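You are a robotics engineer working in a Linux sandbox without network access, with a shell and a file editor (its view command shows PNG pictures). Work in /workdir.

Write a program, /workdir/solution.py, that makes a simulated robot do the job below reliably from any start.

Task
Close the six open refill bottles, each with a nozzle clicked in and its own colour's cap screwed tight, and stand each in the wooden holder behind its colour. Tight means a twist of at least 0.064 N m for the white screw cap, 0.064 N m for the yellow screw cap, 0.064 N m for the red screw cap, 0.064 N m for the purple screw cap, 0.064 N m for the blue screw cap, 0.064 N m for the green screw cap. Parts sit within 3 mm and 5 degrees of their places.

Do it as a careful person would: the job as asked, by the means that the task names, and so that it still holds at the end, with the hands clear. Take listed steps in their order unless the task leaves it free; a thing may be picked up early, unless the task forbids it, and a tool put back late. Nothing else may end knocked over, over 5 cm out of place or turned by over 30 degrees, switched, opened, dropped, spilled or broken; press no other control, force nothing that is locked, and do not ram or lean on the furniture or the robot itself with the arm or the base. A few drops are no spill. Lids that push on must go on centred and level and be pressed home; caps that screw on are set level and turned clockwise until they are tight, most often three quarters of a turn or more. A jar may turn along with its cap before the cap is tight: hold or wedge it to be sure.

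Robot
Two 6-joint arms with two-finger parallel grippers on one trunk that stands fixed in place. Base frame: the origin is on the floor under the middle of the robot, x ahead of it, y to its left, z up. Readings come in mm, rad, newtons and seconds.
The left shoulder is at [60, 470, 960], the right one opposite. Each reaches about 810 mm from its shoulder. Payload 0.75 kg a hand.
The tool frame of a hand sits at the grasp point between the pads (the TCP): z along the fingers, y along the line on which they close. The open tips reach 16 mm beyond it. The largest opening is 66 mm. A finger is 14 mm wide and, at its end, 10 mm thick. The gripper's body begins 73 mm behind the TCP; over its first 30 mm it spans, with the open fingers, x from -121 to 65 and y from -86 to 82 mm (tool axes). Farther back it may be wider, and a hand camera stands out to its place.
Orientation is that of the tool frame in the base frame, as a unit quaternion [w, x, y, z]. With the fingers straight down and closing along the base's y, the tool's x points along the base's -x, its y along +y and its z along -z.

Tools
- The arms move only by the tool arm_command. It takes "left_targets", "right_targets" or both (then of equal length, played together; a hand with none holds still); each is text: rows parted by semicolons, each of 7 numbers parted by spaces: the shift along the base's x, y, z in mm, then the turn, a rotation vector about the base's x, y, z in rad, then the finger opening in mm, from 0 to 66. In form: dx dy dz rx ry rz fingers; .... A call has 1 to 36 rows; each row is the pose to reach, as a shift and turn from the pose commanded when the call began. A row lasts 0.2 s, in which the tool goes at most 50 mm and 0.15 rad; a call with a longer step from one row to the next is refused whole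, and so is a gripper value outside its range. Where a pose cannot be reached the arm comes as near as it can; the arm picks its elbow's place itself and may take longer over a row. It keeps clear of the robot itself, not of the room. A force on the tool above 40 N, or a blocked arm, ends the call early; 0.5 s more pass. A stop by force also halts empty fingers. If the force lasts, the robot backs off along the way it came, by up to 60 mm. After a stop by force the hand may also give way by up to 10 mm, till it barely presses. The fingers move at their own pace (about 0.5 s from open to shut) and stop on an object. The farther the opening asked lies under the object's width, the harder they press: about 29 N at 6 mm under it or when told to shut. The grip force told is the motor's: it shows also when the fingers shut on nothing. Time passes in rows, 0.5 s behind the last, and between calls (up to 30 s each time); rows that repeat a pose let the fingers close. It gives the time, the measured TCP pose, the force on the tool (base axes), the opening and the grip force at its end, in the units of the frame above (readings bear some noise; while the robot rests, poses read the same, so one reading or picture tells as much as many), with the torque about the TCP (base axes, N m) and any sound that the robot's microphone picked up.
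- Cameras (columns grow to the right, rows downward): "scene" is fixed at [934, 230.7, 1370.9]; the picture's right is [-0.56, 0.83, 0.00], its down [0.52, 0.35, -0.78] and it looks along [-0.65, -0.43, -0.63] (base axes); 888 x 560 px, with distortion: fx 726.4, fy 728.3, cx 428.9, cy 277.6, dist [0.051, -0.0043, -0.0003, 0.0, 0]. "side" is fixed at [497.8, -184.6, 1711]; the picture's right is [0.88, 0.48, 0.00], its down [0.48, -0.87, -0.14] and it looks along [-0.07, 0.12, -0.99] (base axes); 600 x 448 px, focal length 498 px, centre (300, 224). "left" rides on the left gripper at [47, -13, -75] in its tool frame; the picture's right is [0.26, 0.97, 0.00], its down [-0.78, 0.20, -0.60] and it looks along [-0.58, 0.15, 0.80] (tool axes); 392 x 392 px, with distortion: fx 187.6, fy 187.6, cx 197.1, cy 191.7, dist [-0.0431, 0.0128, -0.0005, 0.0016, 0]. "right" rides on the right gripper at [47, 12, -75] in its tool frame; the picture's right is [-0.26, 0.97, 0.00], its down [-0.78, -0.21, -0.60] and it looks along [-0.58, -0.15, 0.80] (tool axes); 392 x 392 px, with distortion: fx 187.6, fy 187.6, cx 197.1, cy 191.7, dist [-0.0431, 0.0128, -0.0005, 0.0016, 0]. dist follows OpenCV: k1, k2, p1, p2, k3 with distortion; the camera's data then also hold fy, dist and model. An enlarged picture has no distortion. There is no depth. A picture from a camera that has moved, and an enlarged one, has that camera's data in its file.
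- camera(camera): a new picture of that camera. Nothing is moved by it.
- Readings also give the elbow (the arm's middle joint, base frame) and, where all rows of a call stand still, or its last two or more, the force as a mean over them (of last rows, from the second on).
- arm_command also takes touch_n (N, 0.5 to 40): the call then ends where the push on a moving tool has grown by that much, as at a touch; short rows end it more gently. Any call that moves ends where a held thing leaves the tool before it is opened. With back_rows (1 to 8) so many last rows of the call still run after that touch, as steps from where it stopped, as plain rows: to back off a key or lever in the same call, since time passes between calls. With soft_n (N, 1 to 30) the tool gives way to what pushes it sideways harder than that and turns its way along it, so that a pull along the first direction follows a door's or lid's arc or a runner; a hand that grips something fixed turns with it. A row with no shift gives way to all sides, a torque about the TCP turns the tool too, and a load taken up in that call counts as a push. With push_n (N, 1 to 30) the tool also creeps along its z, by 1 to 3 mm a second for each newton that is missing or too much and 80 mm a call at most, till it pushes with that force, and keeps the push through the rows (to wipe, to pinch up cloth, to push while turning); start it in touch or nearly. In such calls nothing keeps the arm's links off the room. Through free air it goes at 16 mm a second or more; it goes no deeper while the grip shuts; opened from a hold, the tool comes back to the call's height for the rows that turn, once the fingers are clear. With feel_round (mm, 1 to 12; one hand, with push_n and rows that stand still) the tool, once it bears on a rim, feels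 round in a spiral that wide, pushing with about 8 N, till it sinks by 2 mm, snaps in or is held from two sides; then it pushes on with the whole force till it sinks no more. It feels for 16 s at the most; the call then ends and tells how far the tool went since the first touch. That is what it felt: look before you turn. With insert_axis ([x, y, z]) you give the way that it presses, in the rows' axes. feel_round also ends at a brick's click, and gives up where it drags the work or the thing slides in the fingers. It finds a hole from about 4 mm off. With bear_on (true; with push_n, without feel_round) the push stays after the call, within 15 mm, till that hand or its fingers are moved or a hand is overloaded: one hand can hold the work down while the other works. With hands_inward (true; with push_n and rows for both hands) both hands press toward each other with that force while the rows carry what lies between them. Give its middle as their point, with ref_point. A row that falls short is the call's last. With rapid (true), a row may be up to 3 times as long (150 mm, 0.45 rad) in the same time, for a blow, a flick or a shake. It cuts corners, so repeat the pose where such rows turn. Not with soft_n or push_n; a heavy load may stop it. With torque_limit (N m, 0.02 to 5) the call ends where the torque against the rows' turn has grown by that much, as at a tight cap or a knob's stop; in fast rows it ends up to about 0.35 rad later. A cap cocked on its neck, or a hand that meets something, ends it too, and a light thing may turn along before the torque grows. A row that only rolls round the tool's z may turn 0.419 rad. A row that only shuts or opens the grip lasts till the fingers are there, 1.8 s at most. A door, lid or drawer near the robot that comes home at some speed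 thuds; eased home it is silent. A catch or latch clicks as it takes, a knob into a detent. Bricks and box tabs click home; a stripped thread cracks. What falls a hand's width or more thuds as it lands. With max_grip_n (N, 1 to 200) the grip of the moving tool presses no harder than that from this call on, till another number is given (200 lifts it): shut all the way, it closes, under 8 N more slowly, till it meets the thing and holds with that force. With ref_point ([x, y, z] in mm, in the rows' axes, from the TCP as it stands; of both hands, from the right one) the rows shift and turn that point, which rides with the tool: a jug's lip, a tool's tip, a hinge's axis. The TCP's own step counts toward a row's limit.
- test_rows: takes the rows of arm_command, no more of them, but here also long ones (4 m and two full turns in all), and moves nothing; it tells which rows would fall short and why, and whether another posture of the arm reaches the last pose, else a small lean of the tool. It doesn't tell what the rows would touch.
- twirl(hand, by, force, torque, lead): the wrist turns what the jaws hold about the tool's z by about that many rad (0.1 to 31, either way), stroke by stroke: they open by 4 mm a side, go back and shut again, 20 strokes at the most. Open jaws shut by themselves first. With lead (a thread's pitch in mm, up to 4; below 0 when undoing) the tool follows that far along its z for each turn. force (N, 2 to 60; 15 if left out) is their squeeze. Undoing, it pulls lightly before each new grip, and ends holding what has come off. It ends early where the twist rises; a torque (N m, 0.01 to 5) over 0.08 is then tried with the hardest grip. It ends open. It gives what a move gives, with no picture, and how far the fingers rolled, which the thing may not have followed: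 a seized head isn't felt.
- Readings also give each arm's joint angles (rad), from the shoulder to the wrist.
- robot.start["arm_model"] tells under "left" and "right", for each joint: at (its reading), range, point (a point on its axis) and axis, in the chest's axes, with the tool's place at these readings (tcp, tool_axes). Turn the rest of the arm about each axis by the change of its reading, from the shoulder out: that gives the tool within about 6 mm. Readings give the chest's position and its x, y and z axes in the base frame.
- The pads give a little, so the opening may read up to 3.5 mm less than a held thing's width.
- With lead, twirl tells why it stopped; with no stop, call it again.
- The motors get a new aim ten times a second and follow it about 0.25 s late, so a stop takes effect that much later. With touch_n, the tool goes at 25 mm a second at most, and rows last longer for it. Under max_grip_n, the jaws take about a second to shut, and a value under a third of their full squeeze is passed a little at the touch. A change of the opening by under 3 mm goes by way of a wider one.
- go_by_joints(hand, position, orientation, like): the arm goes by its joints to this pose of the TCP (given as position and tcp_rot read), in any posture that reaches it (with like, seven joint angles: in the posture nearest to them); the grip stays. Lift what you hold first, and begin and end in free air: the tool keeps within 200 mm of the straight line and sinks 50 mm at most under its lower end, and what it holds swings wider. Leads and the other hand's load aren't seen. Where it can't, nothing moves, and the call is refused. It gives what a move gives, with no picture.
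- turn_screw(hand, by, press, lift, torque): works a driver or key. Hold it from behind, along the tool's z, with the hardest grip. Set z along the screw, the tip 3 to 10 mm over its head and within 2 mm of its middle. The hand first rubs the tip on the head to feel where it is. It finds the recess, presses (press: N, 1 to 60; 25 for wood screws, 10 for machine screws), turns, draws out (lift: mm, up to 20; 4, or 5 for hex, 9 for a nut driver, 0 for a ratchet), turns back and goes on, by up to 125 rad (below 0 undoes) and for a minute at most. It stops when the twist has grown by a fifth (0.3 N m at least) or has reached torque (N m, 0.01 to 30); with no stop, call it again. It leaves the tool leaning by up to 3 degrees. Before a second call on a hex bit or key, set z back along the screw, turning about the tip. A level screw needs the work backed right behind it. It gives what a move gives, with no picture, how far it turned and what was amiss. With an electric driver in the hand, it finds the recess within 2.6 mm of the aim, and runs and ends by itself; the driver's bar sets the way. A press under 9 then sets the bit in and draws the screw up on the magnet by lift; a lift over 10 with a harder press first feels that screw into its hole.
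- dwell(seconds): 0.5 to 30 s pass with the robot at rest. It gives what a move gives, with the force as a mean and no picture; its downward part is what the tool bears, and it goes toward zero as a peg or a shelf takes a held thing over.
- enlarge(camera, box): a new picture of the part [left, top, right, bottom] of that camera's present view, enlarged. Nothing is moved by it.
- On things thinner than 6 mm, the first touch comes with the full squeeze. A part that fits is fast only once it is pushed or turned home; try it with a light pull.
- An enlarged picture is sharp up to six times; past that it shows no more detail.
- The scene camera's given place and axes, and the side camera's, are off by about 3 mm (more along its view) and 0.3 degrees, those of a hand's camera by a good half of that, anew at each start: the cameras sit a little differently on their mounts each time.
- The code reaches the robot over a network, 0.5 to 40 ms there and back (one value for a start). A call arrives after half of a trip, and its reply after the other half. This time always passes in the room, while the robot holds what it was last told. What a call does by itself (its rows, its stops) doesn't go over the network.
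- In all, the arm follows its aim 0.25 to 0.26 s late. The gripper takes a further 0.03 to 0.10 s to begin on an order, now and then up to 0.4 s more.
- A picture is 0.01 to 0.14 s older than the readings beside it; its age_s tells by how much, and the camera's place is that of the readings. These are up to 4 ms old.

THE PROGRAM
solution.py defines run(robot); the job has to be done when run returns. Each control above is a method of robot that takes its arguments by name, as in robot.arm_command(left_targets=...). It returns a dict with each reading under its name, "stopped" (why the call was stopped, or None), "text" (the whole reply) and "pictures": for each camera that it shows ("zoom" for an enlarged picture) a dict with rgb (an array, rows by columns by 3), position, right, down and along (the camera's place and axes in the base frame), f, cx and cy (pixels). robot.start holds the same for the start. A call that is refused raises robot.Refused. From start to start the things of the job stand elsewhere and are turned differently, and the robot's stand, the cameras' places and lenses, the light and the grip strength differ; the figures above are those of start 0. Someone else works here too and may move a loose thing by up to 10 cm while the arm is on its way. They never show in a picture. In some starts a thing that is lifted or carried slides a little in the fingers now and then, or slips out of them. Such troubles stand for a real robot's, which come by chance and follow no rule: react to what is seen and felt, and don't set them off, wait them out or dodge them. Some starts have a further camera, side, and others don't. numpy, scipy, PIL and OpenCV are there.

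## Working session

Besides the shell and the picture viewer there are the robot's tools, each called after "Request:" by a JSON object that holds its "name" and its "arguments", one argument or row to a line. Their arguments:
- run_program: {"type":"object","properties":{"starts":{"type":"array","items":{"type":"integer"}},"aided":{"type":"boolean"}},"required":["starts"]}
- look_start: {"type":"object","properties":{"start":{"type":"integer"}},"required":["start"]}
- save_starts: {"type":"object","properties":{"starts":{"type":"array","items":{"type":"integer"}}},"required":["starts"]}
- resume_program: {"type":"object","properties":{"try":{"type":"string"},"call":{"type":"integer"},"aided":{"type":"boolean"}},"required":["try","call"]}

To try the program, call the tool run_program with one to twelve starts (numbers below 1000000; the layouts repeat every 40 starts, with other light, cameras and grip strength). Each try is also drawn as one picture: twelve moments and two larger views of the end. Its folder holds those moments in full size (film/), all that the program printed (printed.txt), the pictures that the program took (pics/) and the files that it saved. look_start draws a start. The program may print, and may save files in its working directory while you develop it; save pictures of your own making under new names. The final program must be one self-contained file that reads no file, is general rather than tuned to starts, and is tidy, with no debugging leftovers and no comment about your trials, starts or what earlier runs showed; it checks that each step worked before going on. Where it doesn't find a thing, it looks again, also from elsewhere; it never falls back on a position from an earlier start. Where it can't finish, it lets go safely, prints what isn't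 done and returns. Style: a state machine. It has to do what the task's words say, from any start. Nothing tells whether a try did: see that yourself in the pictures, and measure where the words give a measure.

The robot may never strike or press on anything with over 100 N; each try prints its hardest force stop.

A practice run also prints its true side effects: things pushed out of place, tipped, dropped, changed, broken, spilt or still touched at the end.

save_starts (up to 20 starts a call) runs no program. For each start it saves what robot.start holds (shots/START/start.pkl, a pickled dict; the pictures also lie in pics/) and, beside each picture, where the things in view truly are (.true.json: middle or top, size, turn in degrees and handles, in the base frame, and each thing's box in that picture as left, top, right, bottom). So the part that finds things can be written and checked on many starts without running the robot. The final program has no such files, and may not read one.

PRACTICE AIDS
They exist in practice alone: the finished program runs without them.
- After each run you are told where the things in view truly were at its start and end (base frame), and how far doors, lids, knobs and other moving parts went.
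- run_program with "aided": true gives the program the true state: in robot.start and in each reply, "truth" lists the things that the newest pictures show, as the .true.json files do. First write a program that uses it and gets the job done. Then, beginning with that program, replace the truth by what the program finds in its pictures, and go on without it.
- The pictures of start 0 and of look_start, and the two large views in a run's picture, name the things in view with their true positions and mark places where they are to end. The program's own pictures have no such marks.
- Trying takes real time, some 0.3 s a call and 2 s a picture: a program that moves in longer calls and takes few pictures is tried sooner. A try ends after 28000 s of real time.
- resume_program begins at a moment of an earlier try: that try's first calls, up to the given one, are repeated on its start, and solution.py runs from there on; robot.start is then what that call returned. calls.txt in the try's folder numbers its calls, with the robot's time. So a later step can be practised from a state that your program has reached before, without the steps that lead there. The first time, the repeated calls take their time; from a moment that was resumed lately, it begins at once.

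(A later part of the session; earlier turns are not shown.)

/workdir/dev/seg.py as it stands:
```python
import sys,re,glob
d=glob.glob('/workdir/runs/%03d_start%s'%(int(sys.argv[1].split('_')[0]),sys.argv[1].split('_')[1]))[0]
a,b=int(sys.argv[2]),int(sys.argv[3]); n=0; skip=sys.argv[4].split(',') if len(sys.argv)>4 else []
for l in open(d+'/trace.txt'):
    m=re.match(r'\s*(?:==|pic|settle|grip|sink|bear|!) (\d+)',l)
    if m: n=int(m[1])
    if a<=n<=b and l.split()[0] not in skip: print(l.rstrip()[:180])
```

```bash
cd /workdir && cat src/p7_plan.py
```

```text
# ---------------------------------------------------------------------------
# Planning. A hand comes down on a thing and leaves it straight upward, and it
# crosses the bench above everything, so only the low poses need to be clear.
# ---------------------------------------------------------------------------

Grip = collections.namedtuple("Grip", "low depth opening width")
Station = collections.namedtuple("Station", "arm pose grip cost")
Carry = collections.namedtuple("Carry", "thing station goal cost")
Fitting = collections.namedtuple("Fitting", "clear close marks")

# Heights of a thing over its goal: clear of all there, about to touch, and past each rim that may catch it.
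ON_BENCH = Fitting(14.0, 4.0, (2.5,))
IN_MOUTH = Fitting(15.0, 10.5, (6.9,))
ON_NECK = Fitting(38.0, 12.5, (7.0, 2.8))
IN_HOLE = Fitting(30.0, 22.5, (15.0, 2.5))

# low: height of the fingertips on the thing; depth: how far behind the tips its axis passes.
COLLAR = Grip(11.8, 3.5, 30.0, 10.8)
SKIRT, KNOB = Grip(4.0, 9.0, 44.0, 24.5), Grip(30.0, 3.0, 34.0, 12.9)
THROAT, BELLY = Grip(58.5, 5.0, 34.0, 14.0), Grip(27.0, 8.0, 44.0, 26.5)
SCREWED_SKIRT = SKIRT._replace(low=CAP_SEAT + SKIRT.low)
GRIPS = {NOZZLE: (COLLAR, COLLAR._replace(opening=19.0)),
         CAP: (SKIRT, KNOB, KNOB._replace(opening=21.0)),
         BOTTLE: (THROAT, BELLY, THROAT._replace(opening=22.0)),
         PLUGGED_BOTTLE: (THROAT, BELLY, THROAT._replace(opening=22.0)),
         CLOSED_BOTTLE: (SCREWED_SKIRT, BELLY, KNOB._replace(low=CAP_SEAT + KNOB.low, opening=21.0))}
TILTS = np.radians(np.arange(-104, 105, 8))
TURNS = np.array([turn(Z * angle) for angle in np.linspace(0, 2 * np.pi, 30, endpoint=False)])
SIGHT = Block(np.r_[corners((44, 50), (-14, 14), (-75,)), corners((6, 14), (-4, 4), (-5,))])
HEADROOM = TABLE + 122
CARRY_COST = 2.5
FINGER_GAP = 2.5
SCREW_HEIGHT = KNOB.low + 15


class Blocked(Trouble):
    """There is no way to do a step as things stand."""


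def grasp(grip, tilt):
    """The tool's pose in the frame of a thing that it holds, tilted off the thing's axis."""
    axes = turn(-Y * tilt) @ DOWN
    height = grip.low + grip.depth * np.cos(tilt) + 5.1 * abs(np.sin(tilt))
    return Z * height - axes @ [3.4, 0, 15 - grip.depth], axes


def round_about(origin, tool):
    """All the ways to have a tool pose that is given in the frame of an upright thing."""
    return compose((origin, TURNS), tool)


def lying_grasp(grip, pose, tilt):
    """The tool's pose that grasps a lying thing from above; NaN where the bench is in the way."""
    along = pose[1][:, 2]
    across = unit(np.cross(Z, along)) * (1 if tilt > 0 else -1)
    tool = compose((pose[0], np.c_[np.cross(across, along), across, along]), grasp(grip, tilt))
    sunk = TABLE + 0.7 - place(tool, hand_corners(0)[0])[:, 2].min()
    return shifted(tool, Z * (max(sunk, 0) if sunk < 2 and abs(tilt) > 0.6 else np.nan))


def stacked(poses):
    return tuple(np.array(column) for column in zip(*poses))


def standing_grasps(grip, origin):
    """Tool poses, by tilt and turn, that hold a thing standing here."""
    return stacked([round_about(origin + (0 if abs(tilt) < 1.3 else np.nan), grasp(grip, tilt)) for tilt in TILTS])


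def laying_grasps(grip, shape, spot):
    """Tool poses, by tilt and heading, that hold a thing lying here."""
    return stacked([round_about(spot * [1, 1, 0], lying_grasp(grip, shape.lying(0), tilt)) for tilt in TILTS])


def pick_grasps(grip, thing):
    if not thing.lies():
        return standing_grasps(grip, thing.pose()[0])
    return tuple(part[:, None] for part in stacked([lying_grasp(grip, thing.pose(), tilt) for tilt in TILTS]))


def hand_corners(opening):
    """The corners of the finger blades, and those of the rest of the hand."""
    parts = [place(at, block.points) for block, at in hand_parts(opening)]
    return np.concatenate(parts[0:4:2]), np.concatenate([parts[1], *parts[3:], LENS.points])


def clearances(parts, poses, centres, radii):
    """For each of many tool poses, the least distance from parts of the hand to some balls."""
    local = (centres - poses[0][:, None]) @ poses[1]
    return np.min([(block.distance((local - at[0]) @ at[1]) - radii).min(1, initial=99) for block, at in parts], 0)


def beyond(points):
    """How far each place of the bench lies outside the hull of some points."""
    rim = ConvexHull(points, qhull_options="QJ").equations
    return (BENCH @ rim[:, :2].T + rim[:, 2]).max(2)


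def excess(value):
    return np.maximum(value, 0) ** 2


class Planner:
    def __init__(self, world):
        self.world = world
        self.shown, self.bare = np.zeros((2, *BENCH.shape[:2]))
        self.tray, self.marks = np.zeros((0, 3)), np.zeros((0, 2))
        self.gap = FINGER_GAP

    def take_stock(self):
        """Note the tray and the stretch of the bench that the job's things mark out; among the parts it is bare."""
        things = [thing for thing in self.world.placed() if not thing.parent]
        racked = [thing.pose()[0][:2] for thing in things if thing.shape is RACKED_NOZZLE]
        if len(racked) > 2:
            middle, size, angle = cv2.minAreaRect(np.float32(racked))
            runs = [np.linspace(-side / 2 - 10, side / 2 + 10, int(side / 7) + 4) for side in size]
            self.tray = place((np.r_[middle, TABLE + 9], turn(Z * np.radians(angle))), corners(*runs, (0,)))
        parts = [thing.middle()[:2] for thing in things if thing.kind in ("bottle", "cap")]
        if len(parts) > 2 and not len(self.marks):
            self.bare[beyond(parts) < 18] = np.inf
        marks = np.concatenate([place(thing.pose(), thing.shape.balls()[0]) for thing in things] + [self.tray])
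        self.marks = cv2.convexHull(np.float32(np.r_[self.marks, marks[:, :2]]))[:, 0]

    def rule_out(self, spot):
        self.bare[norm(BENCH - spot[:2]) < 50] = -np.inf

    def balls(self, ignore=()):
        """Centres and radii of the balls that fill everything at rest, but for some things."""
        centres, radii = [self.tray], [np.full(len(self.tray), 4.0)]
        for thing in self.world.placed():
            if thing not in (*self.world.held(), *ignore):
                more_centres, more_radii = thing.shape.balls()
                centres, radii = centres + [place(thing.pose(), more_centres)], radii + [more_radii]
        return np.concatenate(centres), np.concatenate(radii)

    def level(self):
        """The height above which a hand and its load are clear of everything."""
        centres, radii = self.balls()
        return max((centres[:, 2] + radii).max(initial=0), BASE.points[:, 2].max()) + 16

    def costs(self, arm, poses, opening, balls, foot):
        """How awkward each of many tool poses is, with a load whose foot is this high; infinite if impossible."""
        tips, body = (poses[0][..., None, :] + points @ poses[1].swapaxes(-1, -2) for points in hand_corners(opening))
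        joints, halfway, raised = (arm.solve(shifted(poses, Z * (HEADROOM - foot) * part), margin)
                                   for part, margin in ((0, 0.12), (0.5, 0.08), (1, 0.08)))
        able = (abs(joints - halfway) + abs(raised - halfway) < 1.5).all(-1) & (body[..., 2].min(-1) > TABLE + 8)
        costs = np.full(able.shape, np.inf)
        if not able.any():
            return costs
        joints, raised, tips, body, *poses = (array[able] for array in (joints, raised, tips, body, *poses))
        centres, radii = balls
        near = norm(centres - poses[0].mean(0)) < 200
        centres, radii, whole = centres[near], radii[near], (np.zeros(3), np.eye(3))
        room = np.min([clearances(hand_parts(opening) + [(LENS, whole)], poses, centres, radii),
                       body[..., 2].min(1) - TABLE - 4, BASE.distance(np.hstack([tips, body])).min(1) - 15], 0)
        overhang = np.where(body[..., 2] < TABLE + 200, body[..., 0], 0).max(1) - self.marks[:, 0].max()
        pads = poses[0].mean(0) - Z * 12
        ray = pads + np.outer(np.arange(25, 250, 12), unit(self.world.lenses["scene"].eye - pads))
        hidden = (0.6 * ramp(clearances([(SIGHT, whole)], poses, centres, radii), 4, -2)
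                  + 0.5 * ramp(clearances(hand_parts(opening), poses, ray, 0), 12, 0))
        tilt = np.arccos(np.clip(-poses[1][:, 2, 2], -1, 1))
        strain = (3 * excess(1 - joints[:, 2]) + 3 * excess(0.7 - joints[:, 4]) + 30 * excess(0.62 - raised[:, 2])
                  + 500 * excess(JOINT_LOW + 0.18 - joints).sum(1) + 500 * excess(joints - JOINT_HIGH + 0.18).sum(1)
                  + 0.2 * joints[:, 3] ** 2 + 0.02 * joints[:, 5] ** 2)
        cost = 2 * tilt ** 2 + strain + hidden + excess(12 - room) / 20 + excess(overhang - 55) / 2000
        costs[able] = np.where(room > self.gap, cost, np.inf)
        return costs

    def table(self, poses, grip, ignore, foot=TABLE):
        """The costs of grasps, by arm, tilt and turn."""
        balls = self.balls(ignore)
        return np.array([self.costs(arm, poses, grip.opening, balls, foot) for arm in self.world.arms.values()])

    def pick_table(self, grip, thing):
        partners = [thing.parent] if thing.parent in self.world.bottles.values() else []
        foot = TABLE if thing.lies() else thing.pose()[0][2]
        return self.table(pick_grasps(grip, thing), grip, [thing, *partners], foot)

    def put_table(self, grip, origin, ignore):
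        return self.table(standing_grasps(grip, origin), grip, ignore, origin[2])

    def screw_costs(self, origin, ignore):
        """For each arm, how awkward it is to turn a cap right round on a bottle that stands here."""
        poses, costs = round_about(origin, (Z * (CAP_SEAT + SCREW_HEIGHT), DOWN)), []
        for arm in self.world.arms.values():
            able = np.isfinite(arm.solve(poses, 0.3)).all(1)
            ways = self.costs(arm, poses, KNOB.opening, self.balls(ignore), origin[2] + CAP_SEAT)[able]
            costs.append(0.7 * ways.min() + 0.3 * ways.max() if able.sum() > 23 else np.inf)
        return np.array(costs)

    def screw_station(self, bottle, cap):
        """The tool's pose at the start of a stroke, with the wrist turned back as far as it goes."""
        costs = self.screw_costs(bottle.pose()[0], [bottle, cap])
        if np.isinf(costs.min()):
            raise Blocked(f"the cap on the {bottle} cannot be turned where it stands")
        arm = self.world.arms[SIDES[costs.argmin()]]
        poses = round_about(cap.pose()[0], (Z * SCREW_HEIGHT, DOWN))
        best = np.nanargmin(arm.solve(poses, 0.3)[:, 5])
        return Station(arm, (poses[0][best], poses[1][best]), KNOB, costs.min())

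    def put_costs(self, thing, goal):
        """The costs of the tool poses, by turn, that have a held thing upright at a goal."""
        poses = round_about(goal.origin(), invert(thing.local()))
        return self.costs(thing.parent, poses, thing.grip.opening, self.balls(goal.partners), goal.origin()[2])

    def put_pose(self, thing, goal):
        costs = self.put_costs(thing, goal)
        if np.isinf(costs.min()):
            raise Blocked(f"the {thing} cannot be set down there the way it is held")
        return compose((goal.origin(), TURNS[costs.argmin()]), invert(thing.local()))

    def spots(self, ignore, room=28.0):
        """Places on the bare bench with room round them."""
        outside, bare = beyond(self.marks), np.uint8((self.bare > 0) & (self.bare >= 0.7 * self.shown))
        patches = cv2.connectedComponents(cv2.erode(bare, np.ones((3, 3))), connectivity=4)[1]
        joined = np.isin(patches, patches[(outside < -5) & (patches > 0)])
        free = (joined & (cv2.blur(np.float32(bare), (29, 29)) > 0.96) & (outside < 110)
                & (BENCH[..., 0] > self.marks[:, 0].min() + 15) & (BENCH[..., 0] < self.marks[:, 0].max() - 20))
        spots = BENCH[5::11, 5::11][free[5::11, 5::11]]
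        centres, radii = self.balls(ignore)
        spots = spots[(norm(spots[:, None] - centres[:, :2]) - radii).min(1) > room]
        spots = spots[np.min([norm(spots - point[:2]) for point in SHOULDER.values()], 0) < 690]
        spots = spots[np.argsort(abs(spots[:, 1]) + 0.5 * spots[:, 0])]
        chosen = []
        for spot in spots:
            if all(norm(spot - other) > 28 for other in chosen):
                chosen.append(spot)
        return [np.r_[spot, TABLE] for spot in chosen[:45]]

    def nearest_spots(self, thing):
        return sorted(self.spots([thing]), key=lambda spot: norm(spot - thing.middle()))

    def carry(self, grip, thing, picks, puts, goal, later=0.0):
        """The cheapest way to take a thing up so that the same grasp can set it down."""
        total = picks + puts.min(2, keepdims=True)
        side, *way = np.unravel_index(total.argmin(), total.shape)
        pose = tuple(part[tuple(way)] for part in pick_grasps(grip, thing))
        station = Station(self.world.arms[SIDES[side]], pose, grip, picks[(side, *way)])
        return Carry(thing, station, goal, total.min() + CARRY_COST + later)

    def direct(self, grip, thing, goal):
        puts = self.put_table(grip, goal.origin(), [thing, *goal.partners])
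        return self.carry(grip, thing, self.pick_table(grip, thing), puts, goal)

    def route(self, thing, goal):
        """The first carry on the cheapest way to a goal, with the first of a thing's grips that has one."""
        for grip in GRIPS[thing.whole()]:
            best = min(self.ways(grip, thing, goal), key=lambda way: way.cost)
            if np.isfinite(best.cost):
                break
        return best

    def ways(self, grip, thing, goal):
        """The carry straight to a goal and, if that is awkward, those to a halt on the bench."""
        picks = self.pick_table(grip, thing)
        puts = self.put_table(grip, goal.origin(), [thing, *goal.partners])
        ways = [self.carry(grip, thing, picks, puts, goal)]
        if ways[0].cost > 4 * CARRY_COST and np.isfinite(picks.min() + puts.min()):
            for spot in self.spots([thing]):
                halts = self.put_table(grip, spot, [thing])
                ways.append(self.carry(grip, thing, picks, halts, Spot(spot), link(halts, puts) + CARRY_COST))
            if thing.lies() and np.isinf(min(way.cost for way in ways)):
                ways += self.layings(grip, thing, picks, puts)
        return ways

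    def layings(self, grip, thing, picks, puts):
        """Carries that lay a lying thing down again so that it can be stood up from there."""
        ways = []
        for spot in self.spots([thing], room=thing.shape.extent + 12)[:20]:
            poses = laying_grasps(grip, thing.whole(), spot)
            halts = self.table(poses, grip, [thing])
            onward = (halts + puts.min(2, keepdims=True)).min((0, 1))
            onward = np.minimum(onward, 4 * CARRY_COST + halts[:, 19:22].min((0, 1)))
            total = picks.min(2, keepdims=True) + halts + onward
            _, tilt, heading = best = np.unravel_index(total.argmin(), total.shape)
            only = np.full(halts.shape, np.inf)
            only[best] = halts[best]
            bed = Spot(spot, laid=(poses[0][tilt, heading], poses[1][tilt, heading]))
            ways.append(self.carry(grip, thing, picks, only, bed, onward[heading] + 2 * CARRY_COST))
        return ways

    def workplace(self, bottle, hole, cap=None):
        """The spot to screw a bottle's cap on at; None if it is best left where it stands."""
        picks, cap_picks = self.pick_table(GRIPS[bottle.shape][0], bottle), cap and self.pick_table(SKIRT, cap)
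        shelves = self.put_table(SCREWED_SKIRT, hole.origin(), [bottle, cap])
        spots = [bottle.pose()[0]] * (not bottle.lies()) + self.spots([bottle])
        tables, ways = [self.put_table(SCREWED_SKIRT, spot, [bottle]) for spot in spots], []
        for index, (spot, here) in enumerate(zip(spots, tables)):
            halts = [table for other, table in zip(spots, tables) if norm(other - spot) > 42]
            stays = index == 0 and not bottle.lies()
            cost = self.screw_costs(spot, [bottle]).min() + min(journey(here, shelves, halts), 12 * CARRY_COST)
            cost += journey(cap_picks, here, halts) if cap else 0
            cost += 0 if stays else min(journey(picks, here, halts), 9 * CARRY_COST) + CARRY_COST
            ways.append((cost, None if stays else spot))
        cost, spot = min(ways, key=lambda way: way[0], default=(np.inf, None))
        if np.isinf(cost):
            raise Blocked(f"there is no place to screw the cap on the {bottle}")
        return spot


def link(picks, puts):
    """The cost of one carry between two tables of grasps."""
    return (picks.min(2) + puts.min(2)).min() + CARRY_COST


def journey(picks, puts, halts):
    """The cost of the cheapest way between two tables of grasps, with one halt at the most."""
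    return min([link(picks, puts)] + [link(picks, halt) + link(halt, puts) + CARRY_COST for halt in halts])


class Spot:
    """A goal on the bench. A thing that is to lie there has its tool pose given."""
    carrier, partners, fitting = None, (), ON_BENCH

    def __init__(self, point, laid=None):
        self.point, self.laid = point, laid

    def origin(self):
        return self.point


class Socket:
    """A goal on another thing: a bottle's mouth or neck, or a hole of the holder."""
    laid = None

    def __init__(self, carrier, point, fitting):
        self.carrier, self.point, self.fitting = carrier, point, fitting
        self.partners = (carrier,) if carrier.kind == "bottle" else ()

    def origin(self):
        return place(self.carrier.pose(), self.point)
```

```bash
cd /workdir && cat src/p8_hands.py
```

```text
# ---------------------------------------------------------------------------
# Handling: the moves of which the job is made, and the looks that guide them.
# ---------------------------------------------------------------------------

PARKING = np.array([230.0, 0.0, 50.0])
CREEP = spread([0.3, 0.05, 0.3], [0.002, 0.005, 0.002])
MOST_DABS = 20
CLICK_FORCES = (5, 8, 11, 14, 17, 20, 23)
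STARTING_FORCE, TIGHTENING_FORCE = 14.0, 28.0
SCREW_STEP = 0.53
TIGHT_TWIST = 0.09


class Hands:
    def __init__(self, world, planner):
        self.world, self.planner = world, planner

    def lowest(self, arm, pose):
        """The height of the lowest point of a hand and its load, at a tool pose."""
        heights = [place(pose, points)[:, 2].min() for points in hand_corners(arm.opening)]
        for thing in self.world.riders(arm):
            centres, radii = thing.shape.balls()
            heights.append((place(compose(pose, thing.local()), centres)[:, 2] - radii).min())
        return min(heights)

    def above(self, arm, pose):
        return shifted(pose, Z * max(0, self.planner.level() - self.lowest(arm, pose)))

    def guard(self, arm, done):
        """Make sure that a move ran to its end, and that the load is still there."""
        reason = arm.stopped or "it fell short"
        for thing in self.world.riders(arm):
            if not done:
                arm.grip(0)
            if arm.width < 1.5:
                self.forget(thing)
                arm.grip(thing.grip.opening)
                raise Trouble(f"the {thing} slipped out of the fingers")
        if not done:
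            raise Trouble(f"the {arm.side} arm was stopped: {reason}")

    def forget(self, thing):
        """A thing has left the hand, and may be anywhere below it."""
        thing.hand_over(None, np.zeros(6))
        thing.placed = thing.seen = False

    def swung_up(self, arm, joints):
        """These joint readings, with the shoulder raised till hand and load are clear of everything."""
        joints, level = joints.copy(), self.planner.level()
        while self.lowest(arm, arm.pose(joints)) < level - 3 and joints[1] > JOINT_LOW[1]:
            joints[1] -= 0.01
        return joints

    def rise(self, arm):
        """Go straight up; at the end of its reach, the arm swings up instead."""
        pose = self.above(arm, arm.pose())
        if pose[0][2] > arm.pose()[0][2] + 4:
            try:
                path = arm.line(pose)
            except Trouble:
                path = [self.swung_up(arm, arm.joints)]
            self.guard(arm, arm.follow(path))

    def cross(self, arm, pose, opening=None):
        """Go over everything to above a pose, the straight way and without tipping the load."""
        self.rise(arm)
        start, end = arm.pose(), self.above(arm, pose)
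        way, path = arm.solve(end) - arm.joints, []
        if np.isnan(way).any():
            raise Trouble(f"the {arm.side} arm cannot reach that far")
        for part in np.linspace(0, 1, int(max(abs(way).max() / 0.24, norm(end[0] - start[0]) / 36)) + 2)[1:]:
            joints = arm.joints + way * part
            axes = arm.pose(joints)[1]
            for thing in self.world.riders(arm):
                axis = thing.local()[1][:, 2]
                axes = swing(axes @ axis, unit((start[1] * (1 - part) + end[1] * part) @ axis)) @ axes
            straight = arm.solve(self.above(arm, (start[0] + (end[0] - start[0]) * part, axes)))
            path.append(self.swung_up(arm, straight if abs(straight - joints).max() < 0.7 else joints))
        self.guard(arm, arm.follow(path, opening))

    def park(self, arm):
        if norm(arm.pose()[0] - SHOULDER[arm.side] - PARKING) > 60 and not self.world.riders(arm):
            self.cross(arm, (SHOULDER[arm.side] + PARKING, DOWN))

    def travel(self, arm, pose, opening=None):
        for other in self.world.arms.values():
            if other is not arm:
                self.park(other)
        self.cross(arm, pose, opening)

    def outlook(self, arm, point, swivel):
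        """Bring a hand's camera to look down on a point of the bench; tells whether it can."""
        way = (point - SHOULDER[arm.side]) * [1, 1, 0]
        axes = turn(Z * (np.arctan2(way[1], way[0]) + swivel)) @ DOWN
        way += axes[:, 0] * 120
        spot = SHOULDER[arm.side] + unit(way) * np.clip(norm(way), 240, 480)
        for bottle in self.world.riders(arm, "bottle"):
            axes = swing(axes @ bottle.local()[1][:, 2], Z) @ axes
        pose = np.r_[np.clip(spot[:2], [240, -470], [560, 470]), TABLE + 220], axes
        if np.isnan(arm.solve(pose, 0.1)).any():
            return False
        self.travel(arm, pose)
        return True

    def overlook(self, arm, things):
        """Before going down, check that nothing round the things has been moved."""
        world, missing = self.world, self.world.missing()
        world.study(world.picture(arm.side))
        world.study_closely(["scene"], things, 110)
        if any(thing.misses for thing in world.placed() if thing not in missing):
            world.study(world.picture(arm.side, things[0].middle(), 110))
        for thing in world.missing():
            if thing not in missing:
                raise Trouble(f"the {thing} is no longer where it was")

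    def peer(self, arm, things, others=()):
        """A close look, that has to show the things."""
        radius = 18 + min(max(thing.shape.extent for thing in things), 45)
        shown = self.world.study_closely([arm.side, *others], things, radius)
        if not shown.issuperset(things):
            for thing in things:
                thing.loosen(thing.play() * (thing not in shown))
            shown |= self.world.study_closely([arm.side, *self.world.fixed], things, radius + 15)
        for thing in things:
            if thing not in shown:
                thing.miss()
                raise Trouble(f"the {thing} does not show where it should be")

    def home_in(self, arm, pose, tolerance):
        self.guard(arm, arm.settle(pose, tolerance))

    def take(self, thing, station):
        """Come down on a thing and shut the fingers on it; one that lies is taken from low down, and gently."""
        arm, grip, hover = station.arm, station.grip, 3.0 * thing.lies()

        def frame():
            return thing.pose() if thing.lies() else (thing.pose()[0], np.eye(3))

        def aim(height):
            return shifted(compose(frame(), offset), Z * height)

        offset = compose(invert(frame()), station.pose)
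        self.travel(arm, station.pose, grip.opening)
        self.overlook(arm, [thing])
        self.guard(arm, arm.glide(aim(24)))
        self.peer(arm, [thing])
        self.home_in(arm, aim(hover), 2.0)
        self.peer(arm, [thing])
        self.home_in(arm, aim(hover), 0.9)
        if not arm.near(aim(hover), 3.0):
            raise Trouble(f"the fingers do not get down beside the {thing}")
        before = thing.pose()
        if thing.lies():
            for _ in range(3):
                if arm.pose()[0][2] > aim(-0.5)[0][2] and arm.force[2] < TOUCH:
                    self.guard(arm, arm.glide(aim(-2), pace=4.0))
            arm.grip(0, max_grip_n=6)
        arm.grip(0, **{"max_grip_n": 200} if thing.lies() else {})
        if not 0.6 * grip.width < arm.width < grip.width + 4:
            arm.grip(grip.opening)
            thing.loosen(thing.play())
            raise Trouble(f"the fingers did not close properly on the {thing}")
        point, axes = compose(invert(arm.pose()), before)
        thing.shape, thing.shaky, thing.grip = thing.whole(), thing.lies(), grip
        thing.restart((point * [1, 0, 1], swing(axes[:, 2], unit(axes[:, 2] * [1, 0, 1])) @ axes),
                      spread([0.9, 0.3, 0.9], 0.012), arm)
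        for other in self.world.riders(None, "nozzle") * (thing.kind == "nozzle"):
            other.loosen(0.4 * other.play())

    def aim(self, thing, goal, height, tool=None):
        """The tool's pose that has a held thing this high over its goal, turned like a given pose or its own."""
        if goal.laid:
            return shifted(goal.laid, Z * height)
        (point, held), (_, axes) = thing.local(), tool or thing.parent.pose()
        upright = swing(axes @ held[:, 2], Z) @ axes
        return goal.origin() - upright @ point + Z * height, upright

    def height(self, thing, goal):
        return thing.parent.pose()[0][2] - self.aim(thing, goal, 0)[0][2]

    def put(self, thing, goal):
        """Carry a held thing to its goal, set it in or down, and let go."""
        arm, fitting = thing.parent, goal.fitting
        if norm(thing.pose()[0] - goal.origin()) > fitting.marks[-1] + 1.5 or not goal.carrier:
            self.bring(arm, thing, goal)
            self.lower(arm, thing, goal)
        elif fitting is IN_MOUTH:
            self.click(arm, thing, goal)
        if not goal.carrier and self.sink(arm, thing, goal, -4.0, 0):
            self.planner.rule_out(goal.origin())
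            raise Blocked(f"there is no bench under the {thing}")
        self.unload(arm, thing, goal.origin())
        arm.grip(thing.grip.opening)
        self.leave(thing, goal)
        if thing.clicked:
            self.world.plug(goal.carrier)
        self.guard(arm, arm.glide(shifted(arm.pose(), Z * 25)))
        self.peer(arm, [goal.carrier if thing.clicked else thing], ["scene"])

    def put_aside(self, thing):
        """Set a held thing down on the nearest free place, by feel alone."""
        arm = thing.parent
        goals = (Spot(spot) for spot in self.planner.nearest_spots(thing))
        goal = next((goal for goal in goals if np.isfinite(self.planner.put_costs(thing, goal).min())), None)
        if not goal:
            raise Trouble(f"there is no room to set the {thing} down")
        self.travel(arm, self.planner.put_pose(thing, goal))
        self.home_in(arm, self.aim(thing, goal, 30), 3.0)
        self.let_go(thing)

    def let_go(self, thing):
        """Lower a held thing till it rests on something, and open the fingers."""
        arm, goal = thing.parent, Spot(np.r_[thing.pose()[0][:2], TABLE])
        for mark in np.arange(self.height(thing, goal) - 4, -9, -4):
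            if not self.sink(arm, thing, goal, mark, 0):
                break
        self.unload(arm, thing, goal.origin())
        arm.grip(thing.grip.opening)
        self.leave(thing, goal)
        thing.seen = False
        self.rise(arm)

    def bring(self, arm, thing, goal):
        """Bring a held thing to just over its goal."""
        self.rise(arm)
        thing.loosen(CREEP)
        self.world.study_closely([arm.side], [thing], 45)
        for _ in range(3):
            pose = self.aim(thing, goal, 0, goal.laid or self.planner.put_pose(thing, goal))
            self.travel(arm, pose)
            thing.loosen(CREEP)
            self.overlook(arm, [thing, *goal.partners])
            if norm(gap(self.aim(thing, goal, 0, pose), pose) / spread(25, 0.1)) < 1:
                break
        if self.height(thing, goal) > goal.fitting.clear:
            self.home_in(arm, self.aim(thing, goal, goal.fitting.clear), 2.0)
        self.peer(arm, [thing, *goal.partners], self.world.fixed)
        self.home_in(arm, self.aim(thing, goal, goal.fitting.close), 1.4)

    def sink(self, arm, thing, goal, mark, offset):
        """Aim a held thing a little under a height; the soft joints keep it from pressing hard on a rim."""
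        self.guard(arm, arm.glide(shifted(self.aim(thing, goal, mark - 3.5), offset), pace=4.0))
        return self.height(thing, goal) < mark

    def lower(self, arm, thing, goal):
        """Let a held thing down into its goal; while it lands on a rim, lift it and try beside.

        A nozzle that has wedged feels like one on the rim, so it is pressed either way.
        """
        for attempt in range(MOST_DABS):
            offset = turn(Z * 2.4 * attempt) @ X * 0.05 * attempt
            if goal.carrier and attempt % 4 == 0:
                goal.carrier.loosen(0.15 * goal.carrier.play() * (attempt > 0))
                thing.loosen(4 * CREEP * (attempt > 0))
                self.peer(arm, [thing, *goal.partners], ["scene"])
            if goal.carrier:
                self.home_in(arm, shifted(self.aim(thing, goal, goal.fitting.close), offset), 0.9)
            entered = all(self.sink(arm, thing, goal, mark, offset) for mark in goal.fitting.marks)
            if self.click(arm, thing, goal) if goal.fitting is IN_MOUTH else entered:
                return
            self.guard(arm, arm.glide(self.aim(thing, goal, goal.fitting.close), pace=6.0, pressed=True))
        raise Trouble(f"the {thing} does not go in")

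    def bear(self, arm, thing, point, sink, force=None, roll=0.0, gain=0.6):
        """One small step with a held thing: down, back over a point, and to upright."""
        at, axes = thing.pose()
        tilt = np.cross(axes[:, 2], Z) * 0.3
        shift = (point - at) * [gain, gain, 0] - Z * sink + np.cross(tilt, arm.pose()[0] - at)
        self.guard(arm, arm.push(np.r_[shift, tilt], arm.force[2] if force is None else force, roll))

    def click(self, arm, nozzle, goal):
        """Press a nozzle ever harder into its bottle; tells whether it went down."""
        for force in CLICK_FORCES:
            self.bear(arm, nozzle, goal.origin(), 0, force)
            if arm.snapped:
                self.bear(arm, nozzle, goal.origin(), 0, 9)
                nozzle.clicked = self.height(nozzle, goal) < 4
                break
            if self.height(nozzle, goal) < -6:
                break
        self.unload(arm, nozzle, goal.origin())
        return nozzle.clicked or self.height(nozzle, goal) < 3

    def unload(self, arm, thing, point):
        """Take the push off a held thing, so that the hand stays put when it lets go."""
        for _ in range(3):
            if arm.force[2] > 4:
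                self.bear(arm, thing, point, 0, force=0)

    def leave(self, thing, goal):
        """Note where a thing is that has just been let go."""
        (point, axes), carrier = thing.pose(), goal.carrier
        if goal.laid:
            pose = shifted(thing.shape.lying(np.arctan2(axes[1, 2], axes[0, 2])), thing.middle() * [1, 1, 0])
            thing.turn_up(pose, spread([4, 4, 1], [0.04, 0.04, 0.15]))
        elif not carrier:
            thing.restart((np.r_[point[:2], TABLE], np.eye(3)), spread([2, 2, 0.1], 0))
        else:
            height = np.clip(place(invert(carrier.pose()), point)[2] - goal.point[2], -6, 6)
            play = 1.5 if goal.fitting is IN_HOLE else 0.3
            thing.restart((goal.point + Z * height, np.eye(3)), spread([play, play, 1.5], [0.025, 0.025, 0]), carrier)
            carrier.loosen(carrier.play() * (0.5 if goal.partners else 0.1))

    def stroke(self, bottle, cap):
        """Turn a cap clockwise by its knob as far as the wrist goes; tells whether it has become tight.

        Once the cap is nearly down, the fingertips bear on its shoulder so hard that the bench holds the bottle.
        """
        station = self.planner.screw_station(bottle, cap)
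        arm, height, twists, force = station.arm, max(CAP_SEAT, cap.local()[0][2]), [], 0
        goal = Socket(bottle, Z * height, ON_NECK)
        self.take(cap, station)
        try:
            while arm.joints[5] + SCREW_STEP < JOINT_HIGH[5] - 0.15 and not tight(twists):
                seated = height < CAP_SEAT + 0.8
                wanted = TIGHTENING_FORCE if seated else STARTING_FORCE
                for _ in range(2 * (wanted > force + 3)):
                    self.bear(arm, cap, goal.origin(), 0, wanted)
                force = wanted
                self.bear(arm, cap, goal.origin(), 0, force, roll=SCREW_STEP)
                height = max(CAP_SEAT, height - PITCH * SCREW_STEP / (2 * np.pi))
                twists += [arm.moment[2]] * bool(seated)
            self.unload(arm, cap, goal.origin())
        finally:
            arm.grip(KNOB.opening)
            cap.restart((Z * height, np.eye(3)), ON_THREAD, bottle)
            bottle.loosen(bottle.play())
        self.guard(arm, arm.glide(shifted(arm.pose(), Z * 20)))
        self.peer(arm, [cap, bottle], ["scene"])
        return tight(twists) and cap.local()[0][2] < CAP_SEAT + 2.2


def tight(twists):
    return len(twists) >= 5 and np.mean(twists[-5:]) > TIGHT_TWIST
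```

```bash
cd /workdir && cat src/p9_job.py
```

```text
# ---------------------------------------------------------------------------
# The job, as a state machine: each state does its part and returns the next.
# ---------------------------------------------------------------------------

PATIENCE = 7
MOST_CARRIES = 6
MOST_STROKES = 7
TILES = corners(np.arange(270, 760, 120), np.arange(-420, 450, 140), (TABLE + 25,))
SWIVELS = (0.0, 0.9, -0.9)
STAGES = {"nozzle": "has no nozzle clicked in", "cap": "has no cap on", "screw": "is not screwed tight",
          "shelve": "is not in the holder"}


class Job:
    """A step is a colour with the stage that its bottle has come to."""

    def __init__(self, robot):
        self.robot, self.world = robot, World(robot)
        self.planner = Planner(self.world)
        self.hands = Hands(self.world, self.planner)
        self.labels, self.holes, self.workplaces = np.zeros((6, 4)), {}, {}
        self.step = self.carry = None
        self.failures, self.efforts = collections.Counter(), collections.Counter()
        self.blocked, self.lost, self.tightened = set(), set(), set()
        self.inspected = False
        self.state = self.find_holder

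    def advance(self):
        try:
            self.state = self.state()
        except (Trouble, self.robot.Refused) as trouble:
            print(f"Trouble: {trouble}.")
            if isinstance(trouble, Blocked):
                self.blocked.add(self.step)
            if self.world.held() or not isinstance(trouble, Blocked):
                self.failures[self.step] += 1
            hopeless = self.failures[self.step] > PATIENCE + 3 or self.failures.total() > 10 * PATIENCE
            self.state = self.give_up if hopeless else self.recover

    def stage(self, colour):
        """What a colour's bottle needs next."""
        bottle = self.world.bottles[colour]
        if colour in self.tightened:
            return None if bottle.seen and bottle.parent is self.world.holder else "shelve"
        if bottle.shape is CLOSED_BOTTLE or self.world.riders(bottle, "cap"):
            return "screw"
        return "cap" if bottle.shape is PLUGGED_BOTTLE else "nozzle"

    def sought(self):
        return [thing for thing in self.world.missing() if thing not in self.lost]

    def scan(self, view, centre, astray=False):
        """Study a view, and seek what is missing round a point in it; returns what turns up."""
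        world = self.world
        world.study(view)
        parts = [thing for thing in self.sought() if thing is not world.holder]
        found = find_parts(world, view, parts, norm(BENCH - centre[:2]) < 150, astray)
        if found:
            world.study(view)
        shown, bare = bareness(world, view)
        self.planner.shown += shown
        self.planner.bare += bare
        if world.holder.seen and not self.holes:
            self.labels += label_samples(world, view)
        return found

    def verify(self, thing, eye):
        """Look from a second side at a thing that has turned up; tells whether it is really there."""
        world, arm, looks = self.world, self.nearest_arm(thing.middle()), 0
        for swivel in SWIVELS:
            if self.hands.outlook(arm, thing.middle(), swivel):
                view = world.picture(arm.side, thing.middle(), 80)
                if unit(view.eye - thing.middle()) @ unit(eye - thing.middle()) < 0.96:
                    looks += 1
                    if find_stance(world, view, thing, eye) and thing in world.study(view):
                        world.study_closely(world.fixed, [thing], 50)
                        return thing.seen
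        return not looks

    def nearest_arm(self, point):
        held = self.world.held()
        return held[0].parent if held else self.world.arms[min(SIDES, key=lambda side: norm(point - SHOULDER[side]))]

    def park(self):
        for arm in self.world.arms.values():
            self.hands.park(arm)

    def undertake(self, carry):
        """Settle on a carry, unless the step has had too many."""
        if np.isinf(carry.cost) or self.efforts[self.step] >= MOST_CARRIES + self.failures[self.step]:
            raise Blocked(f"there is no way to carry the {carry.thing} to its place")
        self.efforts[self.step] += 1
        self.carry, self.inspected = carry, False
        return self.take

    def undertake_aside(self, thing):
        """Settle on a carry that stands a thing on the bench near by."""
        spots = self.planner.nearest_spots(thing)
        if not spots:
            raise Blocked(f"there is no room for the {thing}")
        return self.undertake(min((self.planner.route(thing, Spot(spot)) for spot in spots[:12:4]),
                                  key=lambda carry: carry.cost))

    def check_place(self, bottle):
        """A bottle that does not stand upright on its hole's floor does not count as shelved."""
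        hole = self.holes[bottle.colour]
        if bottle.parent is hole.carrier and (norm(bottle.pose()[0] - hole.origin()) > 4 or bottle.lean() > 0.08):
            bottle.hand_over(None, np.zeros(6))
            raise Trouble(f"the {bottle} does not stand properly in the holder")

    # The states ---------------------------------------------------------------

    def find_holder(self):
        world, hands = self.world, self.hands
        self.park()
        views = itertools.chain((world.picture(name) for name in world.fixed),
                                (world.picture(self.nearest_arm(tile).side) for tile in TILES[14:21]
                                 if hands.outlook(self.nearest_arm(tile), tile, 0)))
        for view in views:
            score, pose = find_holder(world, view)
            if score > 0.55:
                world.holder.turn_up(pose, spread([8, 8, 0.1], [0, 0, 0.03]))
                if world.holder in world.study(view):
                    return self.choose if self.holes else self.survey
        print("The holder was not found.")
        return self.give_up

    def survey(self):
        """Look over the bench round the holder, and learn the errors of both arms on the way."""
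        world, holder = self.world, self.world.holder
        front, along = place(holder.pose(), np.array([-70.0, -40.0, 25.0])), holder.pose()[1][:, 1]
        for centre in (front + along * run for run in (0, -170, 170)):
            for name in world.fixed:
                self.scan(world.picture(name, centre, 130), centre)
        for arm, inward in zip(world.arms.values(), (1, -1)):
            for run, swivel in ((60, 0), (150, 1.0), (0, -1.0)):
                centre = front + along * run * inward
                if self.hands.outlook(arm, centre, swivel * inward):
                    world.study(world.picture(arm.side))
                    self.scan(world.picture(arm.side, centre, 130), centre)
        holes = {colour: Socket(holder, HOLDER.holes[index] * [1, 1, 0] + Z * HOLDER.floor, IN_HOLE)
                 for colour, index in label_order(self.labels).items()}
        reach = {colour: min(norm(holes[colour].origin() - point) for point in SHOULDER.values()) for colour in holes}
        self.holes = {colour: holes[colour] for colour in sorted(holes, key=reach.get, reverse=True)}
        self.planner.take_stock()
        return self.choose

    def search(self):
        """Seek what is missing: first where it was last, then ever farther off and from the hands."""
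        world, hands = self.world, self.hands
        if world.holder in self.sought():
            return self.find_holder
        first = self.sought()[0]
        kin = [first] if first.witnesses else [thing for thing in world.placed() if thing.kind == first.kind]
        focus = np.r_[np.mean([thing.middle()[:2] for thing in kin or [world.holder]], 0), TABLE + 25]
        tiles = sorted(TILES, key=lambda tile: norm(tile - focus))
        for by_hand, centres in ((False, [focus]), (True, [focus] * 3), (False, tiles), (True, tiles[:21])):
            for centre, swivel in zip(centres, itertools.cycle(SWIVELS)):
                arm = self.nearest_arm(centre)
                for name in [arm.side] if by_hand else world.fixed:
                    if not by_hand:
                        self.park()
                    elif not hands.outlook(arm, centre, swivel):
                        continue
                    view = world.picture(name, centre, 130)
                    found, eye = self.scan(view, centre, astray=True), view.eye
                    for thing in found:
                        world.study_closely([name], [thing], 50)
                    for thing in found:
                        thing.placed = thing.seen = bool(thing.seen and thing.witnesses and self.verify(thing, eye))
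                    if first.seen:
                        self.planner.take_stock()
                        return self.choose
        print(f"The {first} was not found.")
        self.lost.add(first)
        self.hands.forget(first)
        return self.choose

    def choose(self):
        world = self.world
        if self.sought():
            return self.search
        if world.held():
            return self.deliver
        steps = [(colour, self.stage(colour)) for colour in self.holes if world.bottles[colour].seen]
        steps = [step for step in steps if step[1] and self.failures[step] < PATIENCE]
        if steps and self.blocked.issuperset(steps) and self.planner.gap > -FINGER_GAP:
            return self.dare
        steps = [step for step in steps if step not in self.blocked]
        if not steps:
            return self.finish if self.inspected else self.inspect
        self.step = min(steps, key=lambda step: step[1] != "nozzle")
        return {"nozzle": self.plan_nozzle, "cap": self.plan_cap,
                "screw": self.plan_screwing, "shelve": self.plan_shelving}[self.step[1]]

    def dare(self):
        """Things stand too close for every step that is left, so the fingers may brush past them for once."""
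        self.planner.gap -= FINGER_GAP
        self.blocked.clear()
        return self.choose

    def plan_nozzle(self):
        world, planner = self.world, self.planner
        bottle = world.bottles[self.step[0]]
        if bottle.lies():
            return self.undertake_aside(bottle)
        goal = Socket(bottle, Z * NOZZLE_SEAT, IN_MOUTH)
        nozzles = world.riders(bottle) or [thing for thing in world.riders(None, "nozzle") if thing.seen]
        if not nozzles:
            raise Blocked(f"there is no nozzle for the {bottle}")
        best = min((planner.direct(COLLAR, nozzle, goal) for nozzle in nozzles),
                   key=lambda carry: (carry.cost, carry.station.cost))
        return self.undertake(best if best.cost < 6 * CARRY_COST else planner.route(best.thing, goal))

    def plan_cap(self):
        colour, planner = self.step[0], self.planner
        bottle, cap = self.world.bottles[colour], self.world.caps[colour]
        if not cap.seen:
            raise Blocked(f"the {cap} is missing")
        if np.isinf(planner.pick_table(SKIRT, cap).min()):
            return self.undertake_aside(cap)
        if bottle.lies() or norm(self.workplaces.get(colour, 0) - bottle.pose()[0]) > 8:
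            spot = planner.workplace(bottle, self.holes[colour], cap)
            self.workplaces[colour] = bottle.pose()[0] if spot is None else spot
            if spot is not None:
                return self.undertake(planner.route(bottle, Spot(spot)))
        return self.undertake(planner.route(cap, Socket(bottle, Z * CAP_REST, ON_NECK)))

    def plan_screwing(self):
        """A bottle whose cap cannot be turned where it stands is moved; a cap that is loose comes off first."""
        colour, world, planner = self.step[0], self.world, self.planner
        bottle, cap = world.bottles[colour], world.caps[colour]
        if not bottle.lies() and np.isfinite(planner.screw_costs(bottle.pose()[0], [bottle, cap]).min()):
            return self.screw
        if bottle.shape is not CLOSED_BOTTLE:
            if not bottle.lies() and cap.local()[0][2] > CAP_REST - 1:
                self.workplaces.pop(colour, None)
                return self.undertake_aside(cap)
            world.join(bottle)
        return self.undertake(planner.route(bottle, Spot(planner.workplace(bottle, self.holes[colour]))))

    def plan_shelving(self):
        return self.undertake(self.planner.route(self.world.bottles[self.step[0]], self.holes[self.step[0]]))

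    def take(self):
        self.hands.take(self.carry.thing, self.carry.station)
        return self.deliver

    def deliver(self):
        thing, goal = self.carry.thing, self.carry.goal
        self.hands.put(thing, goal)
        self.planner.gap = FINGER_GAP
        self.blocked.clear()
        if goal.fitting is IN_MOUTH and thing in self.world.things:
            if thing.local()[0][2] > NOZZLE_SEAT + 2.0:
                raise Trouble(f"the nozzle in the {goal.carrier} has not clicked in")
            self.world.plug(goal.carrier)
        elif goal.fitting is IN_HOLE:
            self.check_place(thing)
        return self.choose

    def screw(self):
        bottle, cap = self.world.bottles[self.step[0]], self.world.caps[self.step[0]]
        self.efforts[self.step, "strokes"] += 1
        if self.efforts[self.step, "strokes"] > MOST_STROKES + self.failures[self.step]:
            raise Blocked(f"the {cap} does not get tight")
        if bottle.shape is CLOSED_BOTTLE:
            self.world.part(bottle)
        if self.hands.stroke(bottle, cap):
            self.world.join(bottle)
            self.tightened.add(bottle.colour)
        return self.choose

    def recover(self):
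        """Get the hands up and clear after a trouble; a load that keeps failing is set down, to be taken anew."""
        for arm in self.world.arms.values():
            self.hands.rise(arm)
        if self.world.held() and (self.step in self.blocked or self.failures[self.step] >= 3):
            return self.put_aside
        return self.choose if self.holes else self.find_holder

    def put_aside(self):
        for thing in self.world.held():
            self.hands.put_aside(thing)
        self.blocked.discard(self.step)
        return self.choose

    def inspect(self):
        """A last look at the holder, from the fixed cameras and from a hand; what was lost is sought again."""
        world, holder = self.world, self.world.holder
        self.inspected = True
        self.lost.clear()
        self.park()
        for centre in (place(holder.pose(), np.array([0.0, run, 50.0])) for run in (-70, 70)):
            for name in world.fixed:
                world.study(world.picture(name, centre, 110))
        arm = self.nearest_arm(holder.middle())
        if self.hands.outlook(arm, holder.middle(), 0):
            world.study(world.picture(arm.side))
        for bottle in world.riders(holder):
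            self.check_place(bottle)
        return self.choose

    def give_up(self):
        """Let go of a load on the bench, or failing that as low as the arm will go."""
        for thing in self.world.held():
            for attempt in (self.hands.put_aside, self.hands.let_go):
                with contextlib.suppress(Trouble, self.robot.Refused):
                    if thing.held():
                        attempt(thing)
        return self.finish

    def finish(self):
        with contextlib.suppress(Trouble, self.robot.Refused):
            self.park()
        for colour, bottle in self.world.bottles.items():
            if self.stage(colour):
                print(f"Not done: the {bottle} {STAGES[self.stage(colour)]}.")
        return None


def run(robot):
    job = Job(robot)
    while job.state:
        job.advance()
```

```bash
cd /workdir && python3 dev/seg.py 039_107 60 175 pic,sink,settle | cut -c1-220 | head -120
```

```text
== 60 search ('purple', 'test0') t=114 real=0 cpu=47
  world H:[4.0 -2.3 0.1]t0/0w6 rB:[3.8 -1.8 0.0]t0/0w5 yB:[4.1 -2.4 0.0]t0/0w7 gB:[4.4 -2.4 0.1]t0/0w7 bB:[4.6 -2.6 0.0]t0/0w6 pB:[4.3 -2.3 0.5]t59/59w3 wB:[4.1 -2.4 0.0]t0/0w6 rC:
  arm left [  4.82   2.05   4.22 -33.13  36.19  16.02] [5.96 5.67 2.22] mount [ 0.49 -1.07 -0.41]
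  arm right [-23.36  -2.12  10.4   80.31  17.39   2.8 ] [ 2.44 -0.92 -0.99] mount [-2.99  0.51  0.27]
END 79 real=78 cpu=74
FOUND purple bottle True [347.05  83.67 760.39] lean 59 in holder frame [-45.36  18.96  28.65] axis [ 0.85 -0.13  0.52] pB:[4.3 -2.3 0.5]t59/59
GRIP Grip(low=58.5, depth=5.0, opening=34.0, width=14.0)
== 79 take ('purple', 'test0') t=166 real=0 cpu=75
  take purple bottle left at [347.  84. 760.] tilt 11 q [-0.83  0.88  1.04 -0.08  1.32  2.48] cost 0.5
   peer pB:[4.3 -2.3 0.4]t59/59
   peer pB:[4.3 -2.3 0.4]t59/59
   grip 89 0 w 14.9 4.5
   grip 90 0 w 14.3 29.2
== 90 deliver ('purple', 'test0') t=183 real=21 cpu=78
  put purple bottle to None [342. 216. 750.]
   peer pB:[4.4 0.1 -11.2]t12/2 local [-42.15  -0.02  49.41] [42.64 -1.77]
PRINT Trouble: there is no bench under the purple bottle.
== 113 recover ('purple', 'test0') t=223 real=106 cpu=93
== 114 put_aside ('purple', 'test0') t=224 real=108 cpu=94
   bear 126 F 0 off [ 2.03  0.06 -8.62] lean 0.4 f [0.8 0.7 3.6] mz 0.0 w 14.2 q5 -0.38
   grip 127 34.0 w 34.4 0.1
== 128 search ('purple', 'test0') t=239 real=127 cpu=94
  world H:[4.1 -2.3 0.1]t0/0w8 rB:[3.8 -1.8 0.0]t0/0w5 yB:[4.1 -2.4 0.0]t0/0w8 gB:[4.4 -2.4 0.1]t0/0w8 bB:[4.6 -2.6 0.0]t0/0w7 pB:[4.0 -2.4 0.0]t90/90w3 wB:[4.1 -2.5 0.0]t0/0w7 rC:
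  arm left [  9.26  -4.37   2.05 -33.22  38.73  19.03] [4.41 4.81 1.15] mount [ 0.32 -0.93 -0.84]
  arm right [-23.27  -2.12  10.43  80.31  17.41   2.75] [ 2.45 -0.91 -1.  ] mount [-2.98  0.5   0.28]
END 137 real=148 cpu=100
GRIP Grip(low=58.5, depth=5.0, opening=34.0, width=14.0)
== 137 take ('purple', 'test0') t=252 real=0 cpu=123
  take purple bottle left at [299. 353. 764.] tilt 14 q [-0.51  0.26  2.42 -0.54  0.39 -1.45] cost 1.1
   peer pB:[4.0 -2.5 0.1]t90/90
   peer pB:[4.0 -2.5 0.0]t90/90
   grip 152 0 w 27.3 7.6
   grip 153 0 w 26.4 31.6
   grip 154 34.0 w 34.7 0.0
PRINT Trouble: the fingers did not close properly on the purple bottle.
== 154 recover ('purple', 'test0') t=291 real=37 cpu=124
END 155 real=38 cpu=124
GRIP Grip(low=58.5, depth=5.0, opening=34.0, width=14.0)
== 155 take ('purple', 'test0') t=293 real=0 cpu=148
  take purple bottle left at [299. 353. 764.] tilt 14 q [-0.52  0.26  2.42 -0.54  0.39 -1.46] cost 1.1
   peer pB:[3.8 -2.9 0.2]t90/90
   peer pB:[3.8 -2.8 0.0]t90/90
   grip 165 0 w 26.9 4.4
   grip 166 0 w 26.2 30.1
   grip 167 34.0 w 34.2 0.1
PRINT Trouble: the fingers did not close properly on the purple bottle.
== 167 recover ('purple', 'test0') t=326 real=39 cpu=150
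END 168 real=41 cpu=150
GRIP Grip(low=58.5, depth=5.0, opening=34.0, width=14.0)
== 168 take ('purple', 'test0') t=327 real=0 cpu=168
  take purple bottle left at [298. 354. 764.] tilt 18 q [-0.86  0.4   2.16  0.35  0.78  0.55] cost 4.7
   peer pB:[4.1 -2.4 0.5]t90/90
```

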